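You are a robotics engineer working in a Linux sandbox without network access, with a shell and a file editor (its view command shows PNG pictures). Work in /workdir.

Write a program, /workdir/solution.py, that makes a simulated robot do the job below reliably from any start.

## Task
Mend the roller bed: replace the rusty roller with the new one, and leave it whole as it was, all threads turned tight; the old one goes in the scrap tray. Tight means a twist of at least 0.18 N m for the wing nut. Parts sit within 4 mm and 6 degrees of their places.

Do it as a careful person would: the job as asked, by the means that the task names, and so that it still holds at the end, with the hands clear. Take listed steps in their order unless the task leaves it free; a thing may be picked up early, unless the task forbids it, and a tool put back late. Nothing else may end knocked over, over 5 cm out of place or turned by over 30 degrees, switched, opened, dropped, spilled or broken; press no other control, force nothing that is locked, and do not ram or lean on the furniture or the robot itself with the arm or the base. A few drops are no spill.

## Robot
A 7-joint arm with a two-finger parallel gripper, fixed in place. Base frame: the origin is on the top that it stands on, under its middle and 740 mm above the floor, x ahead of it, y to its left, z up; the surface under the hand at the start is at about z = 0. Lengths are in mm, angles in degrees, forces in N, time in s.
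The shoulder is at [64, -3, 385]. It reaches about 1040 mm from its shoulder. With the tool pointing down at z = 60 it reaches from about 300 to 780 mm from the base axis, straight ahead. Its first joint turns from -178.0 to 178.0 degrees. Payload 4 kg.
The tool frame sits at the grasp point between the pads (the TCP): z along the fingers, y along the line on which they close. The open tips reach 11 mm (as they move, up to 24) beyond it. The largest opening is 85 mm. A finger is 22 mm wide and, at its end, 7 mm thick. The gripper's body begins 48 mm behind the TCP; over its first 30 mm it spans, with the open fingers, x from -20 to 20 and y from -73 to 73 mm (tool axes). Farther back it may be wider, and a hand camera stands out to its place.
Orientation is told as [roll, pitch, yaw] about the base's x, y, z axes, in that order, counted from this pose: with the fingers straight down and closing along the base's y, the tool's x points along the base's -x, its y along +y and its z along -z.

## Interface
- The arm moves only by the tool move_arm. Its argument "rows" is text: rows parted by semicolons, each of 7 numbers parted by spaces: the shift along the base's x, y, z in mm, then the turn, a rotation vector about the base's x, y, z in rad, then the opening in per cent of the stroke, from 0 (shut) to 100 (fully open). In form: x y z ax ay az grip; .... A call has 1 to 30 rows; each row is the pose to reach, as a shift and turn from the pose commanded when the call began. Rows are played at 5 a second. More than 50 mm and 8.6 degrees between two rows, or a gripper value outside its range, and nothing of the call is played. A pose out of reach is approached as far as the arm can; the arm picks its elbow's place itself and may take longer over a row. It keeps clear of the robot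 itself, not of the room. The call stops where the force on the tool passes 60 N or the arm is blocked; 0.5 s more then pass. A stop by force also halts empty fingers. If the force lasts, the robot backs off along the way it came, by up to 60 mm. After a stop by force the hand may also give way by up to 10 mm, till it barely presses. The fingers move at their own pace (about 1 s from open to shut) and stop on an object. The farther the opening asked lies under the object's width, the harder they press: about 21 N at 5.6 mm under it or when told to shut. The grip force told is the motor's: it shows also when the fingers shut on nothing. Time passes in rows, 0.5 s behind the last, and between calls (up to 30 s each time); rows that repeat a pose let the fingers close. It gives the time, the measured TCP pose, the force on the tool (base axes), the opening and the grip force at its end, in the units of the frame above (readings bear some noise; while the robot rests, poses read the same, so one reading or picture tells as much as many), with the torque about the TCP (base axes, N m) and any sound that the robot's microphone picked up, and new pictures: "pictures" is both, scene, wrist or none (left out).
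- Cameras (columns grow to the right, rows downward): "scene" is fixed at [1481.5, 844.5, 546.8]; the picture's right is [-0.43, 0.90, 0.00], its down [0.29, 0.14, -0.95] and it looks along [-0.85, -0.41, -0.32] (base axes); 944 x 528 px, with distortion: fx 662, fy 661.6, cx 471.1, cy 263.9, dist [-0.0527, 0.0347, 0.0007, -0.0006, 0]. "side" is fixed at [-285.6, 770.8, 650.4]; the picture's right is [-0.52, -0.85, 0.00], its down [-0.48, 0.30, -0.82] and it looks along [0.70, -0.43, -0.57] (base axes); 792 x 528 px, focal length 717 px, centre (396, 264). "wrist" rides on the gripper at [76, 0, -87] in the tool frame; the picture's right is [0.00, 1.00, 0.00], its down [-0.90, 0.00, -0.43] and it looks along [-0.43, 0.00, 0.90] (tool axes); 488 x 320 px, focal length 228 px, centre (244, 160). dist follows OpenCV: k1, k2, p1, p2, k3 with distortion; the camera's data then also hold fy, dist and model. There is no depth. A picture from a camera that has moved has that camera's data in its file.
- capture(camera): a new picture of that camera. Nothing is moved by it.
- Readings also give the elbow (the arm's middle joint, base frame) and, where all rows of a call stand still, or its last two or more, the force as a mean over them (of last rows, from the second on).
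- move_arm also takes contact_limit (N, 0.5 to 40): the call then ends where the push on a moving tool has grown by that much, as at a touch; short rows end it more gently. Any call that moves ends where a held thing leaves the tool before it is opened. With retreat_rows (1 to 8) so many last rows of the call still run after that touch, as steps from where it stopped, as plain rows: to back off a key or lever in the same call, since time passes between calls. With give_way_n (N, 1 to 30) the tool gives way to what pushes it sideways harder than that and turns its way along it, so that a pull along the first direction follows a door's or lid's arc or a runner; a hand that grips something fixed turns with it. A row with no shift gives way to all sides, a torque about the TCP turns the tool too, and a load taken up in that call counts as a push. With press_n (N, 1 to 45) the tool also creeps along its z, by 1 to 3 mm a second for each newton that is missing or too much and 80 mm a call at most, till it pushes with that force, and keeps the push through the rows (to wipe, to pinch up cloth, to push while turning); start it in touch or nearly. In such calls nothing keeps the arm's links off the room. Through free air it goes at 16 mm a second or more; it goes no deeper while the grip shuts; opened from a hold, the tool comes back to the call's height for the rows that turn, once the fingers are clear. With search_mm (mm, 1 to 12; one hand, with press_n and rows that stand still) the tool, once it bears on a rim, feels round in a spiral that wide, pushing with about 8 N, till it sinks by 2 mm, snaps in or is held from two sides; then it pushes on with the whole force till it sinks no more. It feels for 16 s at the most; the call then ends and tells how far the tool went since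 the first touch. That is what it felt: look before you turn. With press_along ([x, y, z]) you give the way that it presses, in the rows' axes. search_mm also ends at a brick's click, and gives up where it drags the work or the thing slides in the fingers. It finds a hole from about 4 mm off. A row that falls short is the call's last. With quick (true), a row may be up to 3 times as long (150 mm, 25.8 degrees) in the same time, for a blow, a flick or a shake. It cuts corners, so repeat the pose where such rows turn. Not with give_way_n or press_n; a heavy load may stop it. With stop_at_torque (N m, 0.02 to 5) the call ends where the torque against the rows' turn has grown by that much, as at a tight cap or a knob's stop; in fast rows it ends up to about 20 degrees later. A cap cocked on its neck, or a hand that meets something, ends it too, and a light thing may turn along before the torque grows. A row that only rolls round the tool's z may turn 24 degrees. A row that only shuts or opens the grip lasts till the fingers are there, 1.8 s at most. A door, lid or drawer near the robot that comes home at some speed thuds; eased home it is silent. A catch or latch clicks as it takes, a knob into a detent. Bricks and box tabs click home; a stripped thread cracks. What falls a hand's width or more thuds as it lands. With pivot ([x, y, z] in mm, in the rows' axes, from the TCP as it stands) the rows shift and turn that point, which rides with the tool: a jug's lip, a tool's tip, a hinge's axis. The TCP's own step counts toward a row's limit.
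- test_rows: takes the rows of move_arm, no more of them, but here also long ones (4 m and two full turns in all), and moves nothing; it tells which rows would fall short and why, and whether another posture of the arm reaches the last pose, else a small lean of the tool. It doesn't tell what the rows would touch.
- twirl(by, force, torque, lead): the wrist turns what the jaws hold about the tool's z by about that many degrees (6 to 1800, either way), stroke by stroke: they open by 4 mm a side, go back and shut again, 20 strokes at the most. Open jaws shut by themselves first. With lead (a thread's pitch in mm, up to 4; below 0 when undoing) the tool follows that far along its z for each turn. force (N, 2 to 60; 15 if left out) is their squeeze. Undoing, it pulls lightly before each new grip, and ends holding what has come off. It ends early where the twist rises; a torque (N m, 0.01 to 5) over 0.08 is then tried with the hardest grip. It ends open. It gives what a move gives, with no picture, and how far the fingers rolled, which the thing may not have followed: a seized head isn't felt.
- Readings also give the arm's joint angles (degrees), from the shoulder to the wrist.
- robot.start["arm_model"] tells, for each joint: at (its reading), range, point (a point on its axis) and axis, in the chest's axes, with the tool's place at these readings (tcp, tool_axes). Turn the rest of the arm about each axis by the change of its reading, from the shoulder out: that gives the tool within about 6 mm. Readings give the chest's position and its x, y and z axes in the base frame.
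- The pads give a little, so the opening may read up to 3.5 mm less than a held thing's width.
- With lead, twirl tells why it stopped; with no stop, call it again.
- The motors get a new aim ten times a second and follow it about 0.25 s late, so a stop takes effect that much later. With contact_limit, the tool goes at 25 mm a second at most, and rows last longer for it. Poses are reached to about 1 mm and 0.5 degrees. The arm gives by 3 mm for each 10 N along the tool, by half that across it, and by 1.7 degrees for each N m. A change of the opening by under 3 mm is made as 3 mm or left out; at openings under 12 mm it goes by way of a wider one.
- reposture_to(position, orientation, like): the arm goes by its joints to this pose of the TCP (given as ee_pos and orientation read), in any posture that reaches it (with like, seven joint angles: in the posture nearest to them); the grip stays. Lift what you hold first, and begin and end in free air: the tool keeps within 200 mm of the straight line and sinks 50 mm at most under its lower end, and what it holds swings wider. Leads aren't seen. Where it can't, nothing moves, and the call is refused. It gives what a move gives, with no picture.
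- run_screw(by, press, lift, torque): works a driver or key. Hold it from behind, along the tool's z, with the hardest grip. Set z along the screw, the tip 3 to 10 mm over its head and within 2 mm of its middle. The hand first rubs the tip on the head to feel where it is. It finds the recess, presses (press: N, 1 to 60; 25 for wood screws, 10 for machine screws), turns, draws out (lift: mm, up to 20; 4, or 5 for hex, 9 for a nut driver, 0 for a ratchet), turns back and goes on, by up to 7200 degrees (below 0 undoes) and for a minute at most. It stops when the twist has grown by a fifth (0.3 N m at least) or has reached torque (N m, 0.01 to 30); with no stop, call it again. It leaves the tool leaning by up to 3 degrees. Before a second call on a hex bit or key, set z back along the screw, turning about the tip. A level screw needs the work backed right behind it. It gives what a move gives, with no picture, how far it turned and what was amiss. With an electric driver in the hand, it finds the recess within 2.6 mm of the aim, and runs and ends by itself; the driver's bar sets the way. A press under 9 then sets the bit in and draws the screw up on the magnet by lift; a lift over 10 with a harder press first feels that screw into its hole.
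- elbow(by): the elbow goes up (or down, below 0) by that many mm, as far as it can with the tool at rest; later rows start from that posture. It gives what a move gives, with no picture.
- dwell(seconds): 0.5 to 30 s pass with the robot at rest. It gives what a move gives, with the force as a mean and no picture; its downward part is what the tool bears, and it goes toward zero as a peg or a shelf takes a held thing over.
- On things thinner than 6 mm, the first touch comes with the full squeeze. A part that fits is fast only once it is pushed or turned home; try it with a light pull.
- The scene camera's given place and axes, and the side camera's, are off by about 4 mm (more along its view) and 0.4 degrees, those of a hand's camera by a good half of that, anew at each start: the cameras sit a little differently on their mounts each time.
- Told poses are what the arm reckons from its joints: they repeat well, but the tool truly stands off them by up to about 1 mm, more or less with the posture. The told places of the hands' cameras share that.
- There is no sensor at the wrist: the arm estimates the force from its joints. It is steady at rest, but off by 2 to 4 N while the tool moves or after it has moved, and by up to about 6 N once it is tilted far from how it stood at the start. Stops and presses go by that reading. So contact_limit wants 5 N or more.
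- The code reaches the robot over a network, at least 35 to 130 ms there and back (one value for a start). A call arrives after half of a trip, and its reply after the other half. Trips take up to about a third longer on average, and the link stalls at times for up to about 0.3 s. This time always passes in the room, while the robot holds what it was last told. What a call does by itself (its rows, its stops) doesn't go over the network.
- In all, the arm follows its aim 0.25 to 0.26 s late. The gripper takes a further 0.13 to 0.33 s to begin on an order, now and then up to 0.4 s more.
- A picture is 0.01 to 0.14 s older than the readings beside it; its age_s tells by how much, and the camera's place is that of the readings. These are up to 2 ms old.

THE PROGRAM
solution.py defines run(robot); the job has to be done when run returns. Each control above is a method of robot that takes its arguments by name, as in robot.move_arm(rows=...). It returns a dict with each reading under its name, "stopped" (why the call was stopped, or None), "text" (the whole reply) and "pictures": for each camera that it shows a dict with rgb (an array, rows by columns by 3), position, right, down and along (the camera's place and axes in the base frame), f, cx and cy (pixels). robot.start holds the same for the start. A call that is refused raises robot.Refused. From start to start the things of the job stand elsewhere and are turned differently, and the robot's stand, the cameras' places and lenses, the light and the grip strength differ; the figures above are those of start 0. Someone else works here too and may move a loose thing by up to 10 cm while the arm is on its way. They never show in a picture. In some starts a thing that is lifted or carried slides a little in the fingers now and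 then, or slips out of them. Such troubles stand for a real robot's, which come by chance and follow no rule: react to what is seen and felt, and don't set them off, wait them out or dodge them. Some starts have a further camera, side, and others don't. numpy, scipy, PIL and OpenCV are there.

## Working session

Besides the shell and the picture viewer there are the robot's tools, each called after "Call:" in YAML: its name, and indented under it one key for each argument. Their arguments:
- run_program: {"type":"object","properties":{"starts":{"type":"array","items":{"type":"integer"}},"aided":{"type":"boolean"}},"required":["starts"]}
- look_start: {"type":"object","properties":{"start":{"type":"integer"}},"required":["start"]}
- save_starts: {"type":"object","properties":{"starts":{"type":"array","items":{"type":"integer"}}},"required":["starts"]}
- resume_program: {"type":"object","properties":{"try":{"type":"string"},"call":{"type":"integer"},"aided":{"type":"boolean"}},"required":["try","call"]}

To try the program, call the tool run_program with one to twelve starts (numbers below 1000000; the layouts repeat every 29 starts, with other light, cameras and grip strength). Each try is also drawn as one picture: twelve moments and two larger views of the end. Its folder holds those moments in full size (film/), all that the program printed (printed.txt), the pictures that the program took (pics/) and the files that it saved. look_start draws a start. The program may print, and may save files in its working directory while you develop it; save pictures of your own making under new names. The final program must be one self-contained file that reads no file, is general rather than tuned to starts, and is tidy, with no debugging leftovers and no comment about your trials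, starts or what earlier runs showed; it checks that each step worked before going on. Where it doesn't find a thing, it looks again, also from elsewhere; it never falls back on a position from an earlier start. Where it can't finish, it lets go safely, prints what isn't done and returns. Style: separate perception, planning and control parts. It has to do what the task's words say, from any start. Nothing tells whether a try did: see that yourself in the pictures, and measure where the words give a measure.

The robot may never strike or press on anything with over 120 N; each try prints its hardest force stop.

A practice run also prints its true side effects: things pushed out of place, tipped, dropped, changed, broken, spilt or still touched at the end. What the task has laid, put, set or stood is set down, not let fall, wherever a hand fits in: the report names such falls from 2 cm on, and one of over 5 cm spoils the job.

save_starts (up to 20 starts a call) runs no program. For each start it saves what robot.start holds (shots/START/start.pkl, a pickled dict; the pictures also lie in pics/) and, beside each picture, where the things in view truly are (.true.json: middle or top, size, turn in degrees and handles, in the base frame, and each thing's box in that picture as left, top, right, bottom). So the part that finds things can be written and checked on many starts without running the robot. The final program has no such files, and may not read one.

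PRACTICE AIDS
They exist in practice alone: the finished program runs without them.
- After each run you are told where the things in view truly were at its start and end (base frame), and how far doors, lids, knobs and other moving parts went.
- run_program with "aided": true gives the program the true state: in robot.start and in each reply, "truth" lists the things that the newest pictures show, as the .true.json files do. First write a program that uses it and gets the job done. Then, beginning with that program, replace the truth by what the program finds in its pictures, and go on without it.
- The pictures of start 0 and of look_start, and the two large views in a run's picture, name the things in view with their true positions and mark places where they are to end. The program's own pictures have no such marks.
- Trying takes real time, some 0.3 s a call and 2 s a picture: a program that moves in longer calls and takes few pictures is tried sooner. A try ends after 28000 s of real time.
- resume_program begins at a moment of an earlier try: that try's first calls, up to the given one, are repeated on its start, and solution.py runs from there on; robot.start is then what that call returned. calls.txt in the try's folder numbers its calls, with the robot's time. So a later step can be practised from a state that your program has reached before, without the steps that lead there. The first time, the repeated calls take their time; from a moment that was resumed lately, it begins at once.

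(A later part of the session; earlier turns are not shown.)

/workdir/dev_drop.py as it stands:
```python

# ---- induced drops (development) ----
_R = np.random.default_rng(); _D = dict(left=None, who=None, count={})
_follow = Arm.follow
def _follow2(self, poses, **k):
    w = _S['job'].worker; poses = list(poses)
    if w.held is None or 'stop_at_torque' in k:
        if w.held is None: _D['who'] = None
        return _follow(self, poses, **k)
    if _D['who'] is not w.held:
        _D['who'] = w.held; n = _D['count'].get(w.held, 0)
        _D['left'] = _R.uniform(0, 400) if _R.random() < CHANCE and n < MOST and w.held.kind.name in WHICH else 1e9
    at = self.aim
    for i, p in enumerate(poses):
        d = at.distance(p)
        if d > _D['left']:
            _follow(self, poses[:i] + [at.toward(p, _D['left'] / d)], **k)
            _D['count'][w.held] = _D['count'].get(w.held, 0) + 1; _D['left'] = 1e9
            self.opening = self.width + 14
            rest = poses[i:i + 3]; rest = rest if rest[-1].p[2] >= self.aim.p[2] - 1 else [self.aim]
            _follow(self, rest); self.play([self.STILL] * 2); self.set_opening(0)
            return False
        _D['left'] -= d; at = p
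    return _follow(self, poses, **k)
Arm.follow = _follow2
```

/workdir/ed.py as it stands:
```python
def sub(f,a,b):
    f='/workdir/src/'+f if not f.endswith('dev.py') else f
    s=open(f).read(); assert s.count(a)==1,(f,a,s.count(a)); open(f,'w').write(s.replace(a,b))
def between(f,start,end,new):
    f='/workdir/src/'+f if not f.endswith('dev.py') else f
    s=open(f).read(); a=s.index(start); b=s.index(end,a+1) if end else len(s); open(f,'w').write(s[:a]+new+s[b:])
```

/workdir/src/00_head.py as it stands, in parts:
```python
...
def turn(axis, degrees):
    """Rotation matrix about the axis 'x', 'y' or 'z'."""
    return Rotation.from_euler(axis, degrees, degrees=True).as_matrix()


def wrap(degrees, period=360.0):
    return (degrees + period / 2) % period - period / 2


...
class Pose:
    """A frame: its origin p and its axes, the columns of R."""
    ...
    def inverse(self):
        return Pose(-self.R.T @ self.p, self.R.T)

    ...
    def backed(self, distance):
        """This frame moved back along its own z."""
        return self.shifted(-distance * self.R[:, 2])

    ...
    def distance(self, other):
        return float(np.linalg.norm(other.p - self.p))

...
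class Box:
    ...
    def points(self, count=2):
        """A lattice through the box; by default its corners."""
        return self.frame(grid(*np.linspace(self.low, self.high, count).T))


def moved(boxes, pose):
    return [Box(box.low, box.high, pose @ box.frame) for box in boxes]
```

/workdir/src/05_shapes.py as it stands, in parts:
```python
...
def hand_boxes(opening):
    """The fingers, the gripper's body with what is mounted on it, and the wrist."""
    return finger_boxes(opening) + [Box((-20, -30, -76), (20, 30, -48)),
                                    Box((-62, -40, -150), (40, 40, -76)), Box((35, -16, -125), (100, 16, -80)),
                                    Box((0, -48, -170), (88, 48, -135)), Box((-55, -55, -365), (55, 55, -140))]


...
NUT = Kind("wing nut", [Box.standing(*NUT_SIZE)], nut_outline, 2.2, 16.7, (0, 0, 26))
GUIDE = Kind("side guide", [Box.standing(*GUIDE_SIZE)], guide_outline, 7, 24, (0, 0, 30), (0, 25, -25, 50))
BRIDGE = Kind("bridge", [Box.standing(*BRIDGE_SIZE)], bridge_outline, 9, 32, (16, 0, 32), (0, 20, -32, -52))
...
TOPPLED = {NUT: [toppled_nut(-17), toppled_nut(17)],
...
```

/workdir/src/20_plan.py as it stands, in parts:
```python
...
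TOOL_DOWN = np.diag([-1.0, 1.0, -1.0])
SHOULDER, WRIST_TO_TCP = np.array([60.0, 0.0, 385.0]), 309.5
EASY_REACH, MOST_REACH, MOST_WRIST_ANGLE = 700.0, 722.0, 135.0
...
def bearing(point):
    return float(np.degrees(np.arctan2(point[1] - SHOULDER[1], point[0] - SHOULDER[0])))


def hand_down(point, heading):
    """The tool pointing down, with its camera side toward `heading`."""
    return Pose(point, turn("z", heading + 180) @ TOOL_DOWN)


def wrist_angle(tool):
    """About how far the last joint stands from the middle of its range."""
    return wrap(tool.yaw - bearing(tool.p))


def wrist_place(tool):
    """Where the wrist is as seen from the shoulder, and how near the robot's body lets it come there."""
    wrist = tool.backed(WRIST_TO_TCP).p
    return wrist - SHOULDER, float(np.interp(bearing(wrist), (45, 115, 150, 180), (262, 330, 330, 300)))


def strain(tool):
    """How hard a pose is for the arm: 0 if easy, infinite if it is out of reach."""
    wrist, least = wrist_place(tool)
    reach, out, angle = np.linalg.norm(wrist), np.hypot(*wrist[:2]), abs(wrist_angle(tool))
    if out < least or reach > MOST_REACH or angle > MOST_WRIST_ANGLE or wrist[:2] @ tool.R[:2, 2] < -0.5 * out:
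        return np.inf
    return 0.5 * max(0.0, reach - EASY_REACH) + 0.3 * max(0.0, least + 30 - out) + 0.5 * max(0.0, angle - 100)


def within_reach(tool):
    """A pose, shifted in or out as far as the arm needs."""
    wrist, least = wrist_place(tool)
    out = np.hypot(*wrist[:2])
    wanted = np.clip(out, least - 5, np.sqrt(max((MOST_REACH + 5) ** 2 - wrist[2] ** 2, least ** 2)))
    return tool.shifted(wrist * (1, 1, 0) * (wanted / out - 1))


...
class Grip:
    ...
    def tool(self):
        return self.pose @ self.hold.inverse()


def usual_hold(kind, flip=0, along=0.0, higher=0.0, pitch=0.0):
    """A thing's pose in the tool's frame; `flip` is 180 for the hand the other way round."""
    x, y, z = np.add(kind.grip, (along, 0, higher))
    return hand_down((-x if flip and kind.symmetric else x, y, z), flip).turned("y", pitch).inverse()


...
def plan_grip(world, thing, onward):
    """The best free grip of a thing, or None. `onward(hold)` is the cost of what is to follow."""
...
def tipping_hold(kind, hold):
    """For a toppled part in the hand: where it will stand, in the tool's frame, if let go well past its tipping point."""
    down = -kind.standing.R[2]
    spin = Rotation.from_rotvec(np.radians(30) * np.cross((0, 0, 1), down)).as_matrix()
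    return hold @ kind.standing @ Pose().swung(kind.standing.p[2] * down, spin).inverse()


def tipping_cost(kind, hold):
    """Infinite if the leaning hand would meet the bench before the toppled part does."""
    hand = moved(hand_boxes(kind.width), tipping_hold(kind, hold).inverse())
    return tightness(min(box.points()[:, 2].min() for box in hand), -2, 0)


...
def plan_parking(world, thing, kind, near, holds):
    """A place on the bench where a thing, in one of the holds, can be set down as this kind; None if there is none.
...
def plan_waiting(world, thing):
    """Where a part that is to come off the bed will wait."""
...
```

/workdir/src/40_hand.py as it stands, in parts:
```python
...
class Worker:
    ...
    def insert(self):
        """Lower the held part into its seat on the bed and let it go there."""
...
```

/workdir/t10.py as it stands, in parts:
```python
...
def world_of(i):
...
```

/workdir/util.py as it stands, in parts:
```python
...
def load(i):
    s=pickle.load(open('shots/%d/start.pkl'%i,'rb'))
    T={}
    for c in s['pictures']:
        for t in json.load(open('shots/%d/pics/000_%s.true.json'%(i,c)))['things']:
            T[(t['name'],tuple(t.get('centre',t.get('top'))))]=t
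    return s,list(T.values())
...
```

```bash
cd /workdir && cat > t18.py <<'E'
from t10 import *
for k in (NUT,GUIDE,BRIDGE):
    for tk in TOPPLED[k][:1]: print(k.name,[tipping_cost(tk,usual_hold(tk,f)) for f in (0,180)],[round(min(b.points()[:,2].min() for b in moved(hand_boxes(tk.width+7),tipping_hold(tk,usual_hold(tk,f)).inverse())),1) for f in (0,180)])
ims=[]
for i in range(int(sys.argv[1]),29,2):
    w=world_of(i)
    for th in w.things[:5]: th.parking=plan_waiting(w,th)
    for th in w.things[:5]: th.pose=th.parking
    s=''; ex=[]
    for th in (w.things[0],w.things[2],w.things[3]):
        k=th.kind; tk=TOPPLED[k][0]; t0=time.time(); th.kind=tk
        best=None
        g=plan_grip(w,th,lambda h:tipping_cost(tk,h))
        h=g.hold if g and tipping_cost(tk,g.hold)<np.inf else usual_hold(tk)
        hold=tipping_hold(tk,h); P=plan_parking(w,th,k,th.pose@tk.standing,[(0,hold)]); th.kind=k
        if P is None: s+=' | NONE %.0fs'%(time.time()-t0); continue
        T=P@hold.inverse(); s+=' | %s d%.0f wa%.0f dir%.0f %.0fs'%('ok' if g and h is g.hold else 'turn' if g else 'NOGRIP',P.distance(th.pose),wrist_angle(T),wrap(np.degrees(np.arctan2(T.R[1,2],T.R[0,2]))-bearing(T.backed(309).p)),time.time()-t0)
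    print(i,s,flush=True)
E
export OMP_NUM_THREADS=1; python t18.py 0 > v/o1.txt 2>&1 & python t18.py 1 > v/o2.txt 2>&1; wait; cat v/o1.txt; tail -n +4 v/o2.txt
```

```text
wing nut [0.0, inf] [np.float64(7.6), np.float64(-18.9)]
side guide [0.0, 0.0] [np.float64(-0.4), np.float64(-0.4)]
bridge [0.0, 0.0] [np.float64(15.3), np.float64(15.3)]
0  | ok d621 wa-120 dir-43 0s | ok d763 wa-111 dir-29 0s | ok d360 wa84 dir-119 0s
2  | ok d651 wa-107 dir-24 0s | ok d96 wa6 dir-107 0s | ok d0 wa85 dir-115 0s
4  | ok d648 wa-116 dir-36 0s | ok d627 wa-102 dir-18 0s | ok d419 wa108 dir-101 0s
6  | ok d181 wa64 dir-41 0s | ok d302 wa7 dir-119 0s | ok d18 wa78 dir115 0s
8  | NONE 0s | ok d24 wa-47 dir63 0s | ok d8 wa82 dir125 0s
10  | NONE 0s | ok d791 wa75 dir-20 1s | ok d16 wa102 dir-99 0s
12  | ok d440 wa15 dir-123 0s | ok d51 wa28 dir-104 0s | ok d8 wa82 dir110 0s
14  | ok d142 wa21 dir-90 0s | ok d72 wa9 dir-120 0s | ok d18 wa78 dir115 0s
16  | ok d255 wa-13 dir100 0s | ok d8 wa1 dir124 0s | ok d16 wa80 dir-120 0s
18  | ok d628 wa-102 dir-17 0s | ok d75 wa-132 dir-59 0s | ok d0 wa85 dir-115 0s
20  | ok d142 wa21 dir-90 0s | ok d43 wa15 dir-114 0s | ok d18 wa78 dir115 0s
22  | ok d449 wa-107 dir-25 0s | ok d108 wa-95 dir-8 0s | ok d16 wa80 dir-120 0s
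24  | NONE 0s | NONE 0s | ok d8 wa88 dir114 0s
26  | ok d144 wa54 dir-53 0s | ok d258 wa-40 dir83 0s | ok d24 wa97 dir125 0s
28  | ok d539 wa-2 dir125 0s | ok d11 wa-5 dir121 0s | ok d451 wa74 dir-129 0s
1  | ok d283 wa17 dir-113 0s | ok d302 wa-2 dir-124 0s | ok d18 wa78 dir111 0s
3  | ok d181 wa73 dir-27 0s | ok d181 wa-26 dir85 0s | ok d18 wa90 dir119 0s
5  | NONE 0s | NONE 0s | ok d8 wa78 dir105 0s
7  | ok d617 wa-111 dir-30 0s | ok d36 wa-18 dir94 0s | ok d16 wa80 dir-120 0s
9  | NONE 0s | ok d376 wa-21 dir124 0s | ok d8 wa97 dir121 0s
11  | ok d301 wa127 dir51 0s | ok d716 wa117 dir34 0s | ok d18 wa84 dir115 0s
13  | ok d153 wa36 dir-74 0s | ok d172 wa-10 dir104 0s | ok d11 wa92 dir120 0s
15  | ok d584 wa10 dir-116 0s | ok d133 wa-78 dir18 0s | ok d18 wa79 dir119 0s
17  | NONE 0s | ok d574 wa-23 dir124 0s | ok d24 wa65 dir86 0s
19  | NONE 0s | ok d614 wa-99 dir-13 0s | ok d428 wa-79 dir-115 1s
21  | ok d484 wa-108 dir-25 0s | ok d705 wa-96 dir-0 0s | ok d16 wa80 dir-120 0s
23  | ok d169 wa17 dir-97 0s | ok d581 wa19 dir-123 0s | ok d11 wa77 dir116 0s
25  | ok d634 wa-37 dir73 0s | ok d541 wa-15 dir97 0s | ok d409 wa-101 dir99 0s
27  | NONE 0s | ok d549 wa128 dir51 0s | ok d8 wa83 dir109 0s
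```

```bash
cd /workdir && python - <<'E'
import pickle,numpy as np
np.set_printoptions(precision=2,suppress=True)
s=pickle.load(open('shots/0/start.pkl','rb')); m=s['arm_model']
print(m if not isinstance(m,dict) else {k:(v if k!='joints' else '') for k,v in m.items()})
for j in (m['joints'] if isinstance(m,dict) and 'joints' in m else []): print(j)
E
```

```text
{'at': [53.11, 29.19, 4.81, 79.8, -2.46, 71.12, 131.88], 'range': [[-175.0, 175.0], [-126.0, 126.0], [-175.0, 175.0], [2.0, 145.0], [-175.0, 175.0], [-117.0, 117.0], [-175.0, 175.0]], 'point': [[60.0, 0.0, -128.3], [64.3, -3.2, 0.0], [131.0, 75.0, 183.7], [187.8, 161.3, 367.1], [314.7, 312.3, 299.4], [381.5, 387.0, 265.1], [381.4, 387.0, 97.6]], 'axis': [[0.0, 0.0, 1.0], [-0.7998, 0.6003, 0.0], [-0.2928, -0.3901, -0.873], [-0.753, 0.6567, -0.0409], [-0.6318, -0.7043, 0.3237], [-0.7444, 0.6677, -0.0004], [-0.0001, 0.0004, 1.0]], 'slides': [False, False, False, False, False, False, False], 'tcp': [381.4, 387.0, -44.4], 'tool_axes': [[-1.0, 0.0001, -0.0001], [0.0001, 1.0, -0.0004], [0.0001, -0.0004, -1.0]]}
```

```bash
cd /workdir && python - <<'E'
from ed import *
between('20_plan.py','def strain(tool)','def within_reach','''def wrist_joints(tool, wrist):
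    """The angles of the last three joints for a hand that leans far, with the elbow up."""
    reach, out = np.linalg.norm(wrist), np.hypot(*wrist[:2])
    bend = np.arccos((reach ** 2 + FOREARM ** 2 - UPPER_ARM ** 2) / (2 * reach * FOREARM))
    forearm = turn("z", bearing(wrist + SHOULDER)) @ turn("y", np.degrees(np.arctan2(out, wrist[2]) + bend))
    R = forearm.T @ tool.R
    return np.degrees([np.arctan2(R[1, 2], R[0, 2]), np.arccos(R[2, 2]), np.arctan2(R[2, 1], R[2, 0])])


def strain(tool):
    """How hard a pose is for the arm: 0 if easy, infinite if it is out of reach."""
    wrist, least = wrist_place(tool)
    reach, out, angle = np.linalg.norm(wrist), np.hypot(*wrist[:2]), abs(wrist_angle(tool))
    if out < least or reach > MOST_REACH or angle > MOST_WRIST_ANGLE:
        return np.inf
    if tool.tilt < 130:
        twist, bend, roll = np.abs(wrist_joints(tool, wrist))
        if twist > 110 or not 25 < bend < 108 or roll > MOST_WRIST_ANGLE:
            return np.inf
        angle = max(angle, roll)
    return 0.5 * max(0.0, reach - EASY_REACH) + 0.3 * max(0.0, least + 30 - out) + 0.5 * max(0.0, angle - 100)


''')
sub('20_plan.py','SHOULDER, WRIST_TO_TCP = np.array([60.0, 0.0, 385.0]), 309.5','SHOULDER, UPPER_ARM, FOREARM, WRIST_TO_TCP = np.array([60.0, 0.0, 385.0]), 420.8, 314.4, 309.5')
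E
python - <<'E'
import sys; sys.path.insert(0,'/workdir')
from lib import *
for T in (Pose((381.3,387.2,340.2),TOOL_DOWN), hand_down((500,0,30),20)):
    print(wrist_joints(T,wrist_place(T)[0]),wrist_angle(T))
E
export OMP_NUM_THREADS=1; python t18.py 0 > v/o1.txt 2>&1 & python t18.py 1 > v/o2.txt 2>&1; wait; tail -n +4  v/o1.txt; tail -n +4 v/o2.txt
```

```text
[  0.          71.00980688 129.68601369] 129.6860136934552
[ 0.         19.07217639 20.        ] 20.0
0  | NONE 0s | NONE 0s | ok d360 wa54 dir-142 1s
2  | ok d438 wa16 dir132 0s | ok d96 wa6 dir-107 0s | ok d0 wa85 dir-115 0s
4  | NONE 0s | NONE 0s | ok d439 wa46 dir-149 1s
6  | ok d272 wa-61 dir-163 0s | ok d227 wa-33 dir-142 0s | ok d279 wa75 dir98 0s
8  | ok d587 wa-34 dir-147 0s | ok d24 wa-47 dir63 0s | ok d345 wa77 dir101 0s
10  | NONE 0s | NONE 0s | ok d16 wa102 dir-99 0s
12  | ok d309 wa-126 dir164 0s | ok d51 wa28 dir-104 0s | ok d58 wa98 dir121 0s
14  | ok d142 wa21 dir-90 0s | ok d72 wa9 dir-120 0s | ok d198 wa94 dir117 0s
16  | ok d200 wa-11 dir135 0s | ok d18 wa2 dir126 0s | ok d16 wa80 dir-120 0s
18  | NONE 0s | ok d607 wa105 dir-175 0s | ok d0 wa85 dir-115 0s
20  | ok d142 wa21 dir-90 0s | ok d43 wa15 dir-114 0s | ok d198 wa94 dir117 0s
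22  | NONE 0s | NONE 0s | ok d16 wa80 dir-120 0s
24  | ok d613 wa-41 dir-151 0s | ok d109 wa49 dir163 0s | ok d29 wa103 dir126 0s
26  | ok d144 wa54 dir-53 0s | ok d258 wa-40 dir83 0s | ok d153 wa93 dir117 0s
28  | ok d498 wa-23 dir130 0s | ok d11 wa-5 dir121 0s | ok d466 wa42 dir-151 1s
1  | ok d272 wa-54 dir-159 0s | ok d227 wa-28 dir-138 0s | ok d279 wa60 dir81 0s
3  | ok d294 wa-75 dir-172 0s | ok d181 wa-26 dir85 0s | ok d96 wa103 dir125 0s
5  | NONE 0s | ok d61 wa123 dir-161 0s | ok d176 wa61 dir82 0s
7  | NONE 0s | ok d36 wa-18 dir94 0s | ok d16 wa80 dir-120 0s
9  | ok d608 wa-128 dir166 0s | ok d8 wa19 dir144 0s | ok d8 wa97 dir120 0s
11  | NONE 0s | ok d115 wa-134 dir164 0s | ok d119 wa98 dir121 0s
13  | ok d153 wa36 dir-74 0s | ok d172 wa-10 dir104 1s | ok d147 wa85 dir109 0s
15  | ok d602 wa-54 dir-159 0s | ok d498 wa19 dir149 0s | NONE 2s
17  | ok d291 wa-19 dir-144 0s | ok d505 wa23 dir148 0s | ok d24 wa65 dir86 0s
19  | NONE 0s | ok d357 wa-16 dir131 0s | NONE 1s
21  | NONE 0s | ok d91 wa106 dir-174 0s | ok d16 wa80 dir-120 0s
23  | ok d169 wa17 dir-97 0s | ok d549 wa-9 dir-146 0s | ok d260 wa86 dir109 0s
25  | ok d634 wa-37 dir73 0s | ok d541 wa-15 dir97 0s | ok d409 wa-101 dir99 1s
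27  | NONE 0s | NONE 0s | ok d29 wa98 dir121 0s
```

```bash
cd /workdir && ls && wc -l src/*.py dev.py dev_drop.py
```

```text
base.py
build.sh
dev.py
dev_data.py
dev_drop.py
dev_survey.py
e1.py
ed.py
lib.py
mont.py
pics
runs
shots
solution.py
src
src_v1
start0
t1.py
t10.py
t11.py
t12.py
t13.py
t14.py
t15.py
t16.py
t17.py
t18.py
t2.py
t3.py
t4.py
t5.py
t6.py
t7.py
t8.py
t9.py
util.py
v
  166 src/00_head.py
  245 src/05_shapes.py
  114 src/10_view.py
  104 src/11_fit.py
  186 src/12_find.py
  353 src/20_plan.py
  101 src/30_control.py
  249 src/40_hand.py
  157 src/45_nuts.py
  219 src/50_job.py
   83 dev.py
   25 dev_drop.py
 2002 total
```

```bash
cd /workdir && cat src/00_head.py src/05_shapes.py
```

```text
"""Mend the roller bed: swap the rusty roller for the new one and rebuild the bed.

Perception finds the things in the pictures, planning chooses grips, parking places
and paths, control moves the arm, and the job strings the steps together.
Lengths are in mm, angles in degrees, and everything is in the robot's base frame
unless it is said to be in a thing's own frame.
"""
import copy
import functools
import itertools
from dataclasses import dataclass

import cv2
import numpy as np
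from scipy import ndimage
from scipy.spatial.transform import Rotation


class Trouble(Exception):
    """A step cannot be done."""


class Setback(Trouble):
    """A step went wrong, but may be tried again."""


class Blocked(Setback):
    """The hand does not get where it should."""


class Lost(Setback):
    """A thing is not where it should be, on the bench or in the hand."""

    def __init__(self, thing):
        super().__init__(f"the {thing.kind.name} is not where it should be")
        thing.lost = True


# ======================================================================================
# Geometry
# ======================================================================================

def turn(axis, degrees):
    """Rotation matrix about the axis 'x', 'y' or 'z'."""
    return Rotation.from_euler(axis, degrees, degrees=True).as_matrix()


def wrap(degrees, period=360.0):
    return (degrees + period / 2) % period - period / 2


def unit(vector):
    return vector / np.linalg.norm(vector, axis=-1, keepdims=True)


def grid(xs, ys, zs):
    """All combinations of the given coordinates, as rows."""
    return np.stack(np.meshgrid(xs, ys, zs, indexing="ij"), -1).reshape(-1, 3).astype(float)


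def disc(centre, radius, step):
    """Grid points on the bench around a centre."""
    offsets = np.arange(-radius, radius + 1, step)
    points = grid(offsets, offsets, [0])
    return points[np.linalg.norm(points, axis=1) <= radius] + (centre[0], centre[1], 0)


def with_yaws(centres, yaws):
    """Level poses, as rows of x, y and yaw."""
    return np.column_stack([np.repeat(centres[:, :2], len(yaws), 0), np.tile(yaws, len(centres))])


def placed(poses, points):
    """Points of a thing's frame for each of many level poses."""
    c, s = np.cos(np.radians(poses[:, 2:])), np.sin(np.radians(poses[:, 2:]))
    x, y, z = points.T
    return np.stack([poses[:, :1] + c * x - s * y, poses[:, 1:2] + s * x + c * y, z + 0 * c], -1)


class Pose:
    """A frame: its origin p and its axes, the columns of R."""

    def __init__(self, p=(0, 0, 0), R=None):
        self.p = np.array(p, float)
        self.R = np.eye(3) if R is None else np.array(R, float)

    @staticmethod
    def flat(x, y, yaw, z=0.0):
        return Pose((x, y, z), turn("z", yaw))

    @property
    def yaw(self):
        return float(np.degrees(np.arctan2(self.R[1, 0], self.R[0, 0])))

    @property
    def tilt(self):
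        return float(np.degrees(np.arccos(np.clip(self.R[2, 2], -1, 1))))

    def __call__(self, points):
        return np.asarray(points, float) @ self.R.T + self.p

    def __matmul__(self, other):
        return Pose(self(other.p), self.R @ other.R)

    def inverse(self):
        return Pose(-self.R.T @ self.p, self.R.T)

    def local(self, points):
        return (np.asarray(points, float) - self.p) @ self.R

    def shifted(self, shift):
        return Pose(self.p + shift, self.R)

    def raised(self, height):
        return self.shifted((0, 0, height))

    def at_height(self, z):
        return self.raised(z - self.p[2])

    def backed(self, distance):
        """This frame moved back along its own z."""
        return self.shifted(-distance * self.R[:, 2])

    def turned(self, axis, degrees):
        """This frame turned about one of its own axes."""
        return Pose(self.p, self.R @ turn(axis, degrees))

    def swung(self, point, spin):
        """This frame turned about a point by a rotation matrix."""
        return Pose(point + spin @ (self.p - point), spin @ self.R)

    def nudged(self, change):
        """This frame moved in its own axes by three shifts and three turns."""
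        return self @ Pose(change[:3], Rotation.from_rotvec(np.radians(change[3:])).as_matrix())

    def toward(self, other, share):
        spin = Rotation.from_matrix(self.R.T @ other.R).as_rotvec()
        return Pose(self.p + share * (other.p - self.p), self.R @ Rotation.from_rotvec(share * spin).as_matrix())

    def distance(self, other):
        return float(np.linalg.norm(other.p - self.p))

    def angle(self, other):
        return float(np.degrees(Rotation.from_matrix(other.R @ self.R.T).magnitude()))

    def near(self, other, distance, angle):
        return self.distance(other) < distance and self.angle(other) < angle


class Box:
    """A box between two corners of a frame."""

    def __init__(self, low, high, frame=Pose()):
        self.low, self.high, self.frame = np.minimum(low, high) * 1.0, np.maximum(low, high) * 1.0, frame

    @staticmethod
    def standing(length, width, top, x=0.0, y=0.0, foot=0.0):
        return Box((x - length / 2, y - width / 2, foot), (x + length / 2, y + width / 2, top))

    def points(self, count=2):
        """A lattice through the box; by default its corners."""
        return self.frame(grid(*np.linspace(self.low, self.high, count).T))


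def moved(boxes, pose):
    return [Box(box.low, box.high, pose @ box.frame) for box in boxes]


# ======================================================================================
# The shapes of the things. The bed's frame has x along the guides, its origin on the
# bench. A part's frame has x along it; its origin is under its middle, a roller's in it.
# ======================================================================================

RAIL_Y, RAIL_TOP, PIN_X, PIN_TOP = 95.0, 54.0, 132.5, 70.0
GUIDE_SIZE, BRIDGE_SIZE = (300.0, 24.0, 28.0), (216.0, 32.0, 30.0)
PIN_HOLE_RADIUS, STUD_HOLE_RADIUS = 4.5, 5.15
GUIDE_TOP = RAIL_TOP + GUIDE_SIZE[2]
BRIDGE_TOP = GUIDE_TOP + BRIDGE_SIZE[2]
STUD_TOP, THREAD_TOP, PITCH = 127.0, 119.7, 1.25
SLOTS_X, SLOT_Z = (-96.0, -32.0, 32.0, 96.0), 47.0
ROLLER_RADIUS, ROLLER_BODY, ROLLER_LENGTH = 19.0, 156.0, 200.0
NUT_SIZE, HUB_TOP, HUB_RADIUS, BORE_RADIUS, WING_HALF = (40.0, 17.0, 21.7), 10.8, 6.8, 3.5, 1.9
REST_SIZE = (130.0, 70.0, 8.0)
TRAY_SIZE, TRAY_FLOOR = (260.0, 130.0, 40.0), 4.0
LEAFLET_WIDTH, LEAFLET_DEPTH, LEAFLET_SHEET, LEAFLET_LEAN = 420.0, 193.0, 300.0, 27.7

# Seen from the side: the corners (x, z) of the half at x > 0, from the foot up.
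GUIDE_PROFILE = [(0, 0), (150, 0), (150, 28), (0, 28)]
BRIDGE_PROFILE = [(0, 18), (82, 18), (82, 0), (108, 0), (108, 30), (0, 30)]
NUT_PROFILE = [(0, 0), (8.3, 0), (8, 2), (17.5, 6), (20, 12), (20, 17.5), (17.5, 21.7), (13.8, 21.7), (6.5, 11), (0, 11)]

FRAME_BOXES = ([Box.standing(GUIDE_SIZE[0], GUIDE_SIZE[1], RAIL_TOP, y=y) for y in (-RAIL_Y, RAIL_Y)]
               + [Box.standing(34, 274, 12, x=x) for x in (-127, 127)]
               + [Box.standing(8, 8, STUD_TOP, y=y) for y in (-RAIL_Y, RAIL_Y)]
               + [Box.standing(8, 8, PIN_TOP, x, y) for x in (-PIN_X, PIN_X) for y in (-RAIL_Y, RAIL_Y)])
ROLLER_BOXES = [Box.standing(ROLLER_BODY + 4, 2 * ROLLER_RADIUS, ROLLER_RADIUS, foot=-ROLLER_RADIUS),
                Box.standing(ROLLER_LENGTH, 10, 5, foot=-5)]
REST_BOXES = [Box.standing(*REST_SIZE)] + [Box.standing(17, 62, 20, x=x) for x in (-56.5, 56.5)]
TRAY_BOXES = ([Box.standing(TRAY_SIZE[0], 5, TRAY_SIZE[2], y=side * (TRAY_SIZE[1] - 5) / 2) for side in (-1, 1)]
              + [Box.standing(5, TRAY_SIZE[1], TRAY_SIZE[2], x=end * (TRAY_SIZE[0] - 5) / 2) for end in (-1, 1)]
              + [Box.standing(*TRAY_SIZE[:2], TRAY_FLOOR)])
LEAFLET_BOXES = [Box((-LEAFLET_WIDTH / 2, 0, 0), (LEAFLET_WIDTH / 2, 6, LEAFLET_SHEET), Pose(R=turn("x", -LEAFLET_LEAN))),
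                 Box.standing(LEAFLET_WIDTH, LEAFLET_DEPTH - 100, 190, y=LEAFLET_DEPTH / 2 + 50)]
STAND_BOXES = [Box.standing(240, 436, 97, foot=55), Box.standing(230, 230, 55),
               Box.standing(70, 70, 900, y=150), Box.standing(110, 110, 420, x=60)]


def tip_reach(opening):
    """How far the finger tips stand beyond the TCP."""
    return float(np.interp(opening, (0, 24, 38, 50, 68, 85), (24, 24, 22.5, 20.5, 16.5, 11)))


def finger_boxes(opening):
    """The fingers and their links, in the tool's frame."""
    half, tip = opening / 2, tip_reach(opening)
    boxes = [Box((-20, -58 - half / 3, -95), (20, 58 + half / 3, tip - 75))]
    for side in (-1, 1):
        boxes += [Box((-11, side * half, tip - 14), (11, side * (half + 7.5), tip)),
                  Box((-11, side * half, tip - 38), (11, side * (half + 13), tip - 14)),
                  Box((-18, side * (half + 1), tip - 46), (18, side * (half + 22), tip - 38)),
                  Box((-18, side * (half + 1), tip - 75), (18, side * (half + 32), tip - 46))]
    return boxes


def hand_boxes(opening):
    """The fingers, the gripper's body with what is mounted on it, and the wrist."""
    return finger_boxes(opening) + [Box((-20, -30, -76), (20, 30, -48)),
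                                    Box((-62, -40, -150), (40, 40, -76)), Box((35, -16, -125), (100, 16, -80)),
                                    Box((0, -48, -170), (88, 48, -135)), Box((-55, -55, -365), (55, 55, -140))]


class Edges:
    """Points on the border of a patch that is bright in a tone, with the border's run and outward way."""

    def __init__(self, tone, points, runs, outs):
        self.tone, self.points = tone, np.asarray(points, float)
        self.runs = np.broadcast_to(runs, self.points.shape).astype(float)
        self.outs = np.broadcast_to(outs, self.points.shape).astype(float)

    def only(self, keep):
        return Edges(self.tone, self.points[keep], self.runs[keep], self.outs[keep])

    def moved(self, pose):
        return Edges(self.tone, pose(self.points), self.runs @ pose.R.T, self.outs @ pose.R.T)

    def facing_away(self, eye):
        """The part whose side face is hidden from the eye, so that the border is a clean one."""
        return self.only(np.sum(unit(eye - self.points) * self.outs, 1) < 0.03)


def rectangle(tone, length, width, z, corner=3.0):
    """The sides and the ends of a level rectangle."""
    sides = grid(np.linspace(-1, 1, int(length / 4)) * (length / 2 - corner), [-width / 2, width / 2], [z])
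    ends = grid([-length / 2, length / 2], np.linspace(-1, 1, int(width / 2.5)) * (width / 2 - corner), [z])
    return [Edges(tone, sides, (1, 0, 0), np.sign(sides) * (0, 1, 0)), Edges(tone, ends, (0, 1, 0), np.sign(ends) * (1, 0, 0))]


def circle(tone, centre, radius, hollow=False, count=16):
    angles = np.arange(count) * 2 * np.pi / count
    rays = np.column_stack([np.cos(angles), np.sin(angles), 0 * angles])
    return Edges(tone, centre + radius * rays, np.cross((0, 0, 1), rays), -rays if hollow else rays)


def bar_outline(tone, size, holes, eye):
    return ([edges.facing_away(eye) for edges in rectangle(tone, *size)]
            + [circle(tone, (x, 0, size[2]), radius, hollow=True) for x, radius in holes])


def guide_outline(eye):
    return bar_outline("white", GUIDE_SIZE, [(-PIN_X, PIN_HOLE_RADIUS), (0, STUD_HOLE_RADIUS), (PIN_X, PIN_HOLE_RADIUS)], eye)


def bridge_outline(eye):
    return bar_outline("yellow", BRIDGE_SIZE, [(-RAIL_Y, STUD_HOLE_RADIUS), (RAIL_Y, STUD_HOLE_RADIUS)], eye)


def bed_outline(eye):
    """The edges of the whole bed that its nuts and bridge leave free."""
    seat = Pose.flat(0, 0, 90, GUIDE_TOP)
    outline = [edges.moved(seat) for edges in bar_outline("yellow", BRIDGE_SIZE, (), seat.local(eye))]
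    for y in (-RAIL_Y, RAIL_Y):
        seat = Pose((0, y, RAIL_TOP))
        outline += [edges.only(np.abs(edges.points[:, 0]) > 35).moved(seat) for edges in guide_outline(seat.local(eye))]
    return outline


def roller_outline(tone, eye):
    """The two sides of a roller and the near halves of its end rims."""
    def rays(angles):
        return np.column_stack([0 * angles, np.sin(angles), np.cos(angles)])

    toward, graze = np.arctan2(eye[1], eye[2]), np.arccos(min(1.0, ROLLER_RADIUS / np.hypot(eye[1], eye[2])))
    along = grid(np.linspace(-1, 1, 24) * (ROLLER_BODY / 2 - 4), [0], [0])
    arc = rays(toward + np.linspace(-0.7, 0.7, 12) * graze)
    return ([Edges(tone, along + ROLLER_RADIUS * ray, (1, 0, 0), ray) for ray in rays(toward + np.array([-graze, graze]))]
            + [Edges(tone, ROLLER_RADIUS * arc + (end * ROLLER_BODY / 2, 0, 0), np.cross((1, 0, 0), arc), (end, 0, 0))
               for end in (-1, 1)])


def nut_outline(eye):
    """The ring on top of the hub and the tips of the wings."""
    ring = circle("steel", (0, 0, HUB_TOP), HUB_RADIUS, count=24)
    tips = grid([-17, -16, -15, -14, 14, 15, 16, 17], [-WING_HALF, WING_HALF], [NUT_SIZE[2]])
    return [ring.only(np.abs(ring.points[:, 1]) > 2.5), circle("steel", (0, 0, HUB_TOP), BORE_RADIUS, hollow=True),
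            Edges("steel", tips, (1, 0, 0), np.sign(tips) * (0, 1, 0))]


def side_outline(tone, profile, y, step):
    """The border of a part's side face, which lies at this y: its flat stretches and its steep ones."""
    rows = []
    for (x0, z0), (x1, z1) in zip(profile, profile[1:]):
        length = np.hypot(x1 - x0, z1 - z0)
        count, dx, dz = int(np.ceil(length / min(step, length / 4 + 1))), (x1 - x0) / length, (z1 - z0) / length
        rows += [[(end * (x0 + dx * s), y, z0 + dz * s), (end * dx, 0, dz), (end * dz, 0, -dx)]
                 for s in (np.arange(count) + 0.5) * length / count for end in (-1, 1)]
    edges = Edges(tone, *np.transpose(rows, (1, 0, 2)))
    steep = np.abs(edges.outs[:, 0]) > 0.7
    return [edges.only(steep), edges.only(~steep)]


def tray_outline(eye):
    return [edges.only(way * edges.outs.sum(1) > 0).facing_away(eye)
            for edges in rectangle("red", *TRAY_SIZE, corner=15) for way in (-1, 1)]


def rest_outline(eye):
    return rectangle("rust", *REST_SIZE)


def leaflet_outline(eye):
    """The foot and the lower sides of the sheet. Its frame lies at the middle of its foot, y to its back."""
    slope = turn("x", -LEAFLET_LEAN)[:, 2]
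    foot = Edges("white", grid(np.linspace(-0.48, 0.48, 40) * LEAFLET_WIDTH, [0], [2]), (1, 0, 0), (0, -1, 0))
    return [foot] + [Edges("white", np.outer(np.linspace(10, 200, 20), slope) + (side * LEAFLET_WIDTH / 2, 0, 0),
                           slope, (side, 0, 0)) for side in (-1, 1)]


@dataclass(frozen=True, eq=False)
class Kind:
    """What things of one sort share. A part that lies on its side is a sort of its own."""
    name: str
    boxes: list
    outline: object
    grain: float                # the step of a search for it
    width: float = 0.0          # between the pads
    grip: tuple = (0, 0, 0)     # the TCP's usual place in its frame
    shifts: tuple = (0,)        # how far from there it may be taken, along its x
    round: bool = False
    symmetric: bool = True      # the same when turned half round
    upright: object = None      # if it lies on its side: the Kind that it is when it stands,
    standing: Pose = None       # and the frame of that Kind in its own

    @property
    def lying_z(self):
        """The height of its frame over what it lies on."""
        return ROLLER_RADIUS if self.round else 0.0

    @property
    def reach(self):
        """How far it spreads from its frame."""
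        return max(np.linalg.norm(box.points()[:, :2], axis=1).max() for box in self.boxes)


def toppled_bar(kind, tone, profile, width, grip):
    """A bar that lies on its side. It is taken by the upper rims of its top and its underside."""
    _, thickness, height = kind.boxes[0].high - kind.boxes[0].low
    standing = Pose((0, height / 2, thickness / 2), turn("x", 90))
    border = [edges.moved(standing) for edges in side_outline(tone, profile, thickness / 2, 4)]
    arch = border[1].only(np.abs(border[1].points[:, 1]) < height / 2 - 1)
    return Kind(kind.name, moved(kind.boxes, standing), lambda eye: [edges.facing_away(eye) for edges in border] + [arch],
                kind.grain, width, grip, (0, 15, -15, 30), False, not len(arch.points), kind, standing)


def toppled_nut(roll):
    """A nut that rests on its hub and one wing. It is taken by the tips of its wings."""
    standing = Pose((-14.7, 0, 8), turn("z", 90) @ turn("y", roll) @ turn("x", 90))
    border = [edges.moved(standing) for edges in side_outline("steel", NUT_PROFILE, 1, 1.5)]
    return Kind(NUT.name, [Box((-14.7, -19.7, 0), (7, 19.7, 16.6))], lambda eye: border,
                NUT.grain, 39.4, (4, 0, 23), (0,), False, False, NUT, standing)


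NUT = Kind("wing nut", [Box.standing(*NUT_SIZE)], nut_outline, 2.2, 16.7, (0, 0, 26))
GUIDE = Kind("side guide", [Box.standing(*GUIDE_SIZE)], guide_outline, 7, 24, (0, 0, 30), (0, 25, -25, 50))
BRIDGE = Kind("bridge", [Box.standing(*BRIDGE_SIZE)], bridge_outline, 9, 32, (16, 0, 32), (0, 20, -32, -52))
NEW_ROLLER, RUSTY_ROLLER = (
    Kind(name, ROLLER_BOXES, functools.partial(roller_outline, tone), 11, 38, (4, 0, 10), (0, 12, 24, 36, 48), True)
    for name, tone in (("new roller", "steel"), ("rusty roller", "rust")))
TRAY = Kind("scrap tray", TRAY_BOXES, tray_outline, 20)
REST = Kind("roller rest", REST_BOXES, rest_outline, 8)
LEAFLET = Kind("leaflet", LEAFLET_BOXES, leaflet_outline, 20, symmetric=False)
TOPPLED = {NUT: [toppled_nut(-17), toppled_nut(17)],
           GUIDE: [toppled_bar(GUIDE, "white", GUIDE_PROFILE, 28, (0, 0, 41))],
           BRIDGE: [toppled_bar(BRIDGE, "yellow", BRIDGE_PROFILE, 12, (0, -9, 44))]}


@dataclass(eq=False)
class Thing:
    """One thing of the job: where it is, where it belongs on the bed and where it is to wait."""
    kind: Kind
    pose: Pose
    seat: Pose = None
    parking: Pose = None
    lost: bool = False

    @property
    def boxes(self):
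        return moved(self.kind.boxes, self.pose)

    @property
    def seated(self):
        return self.pose is self.seat
```

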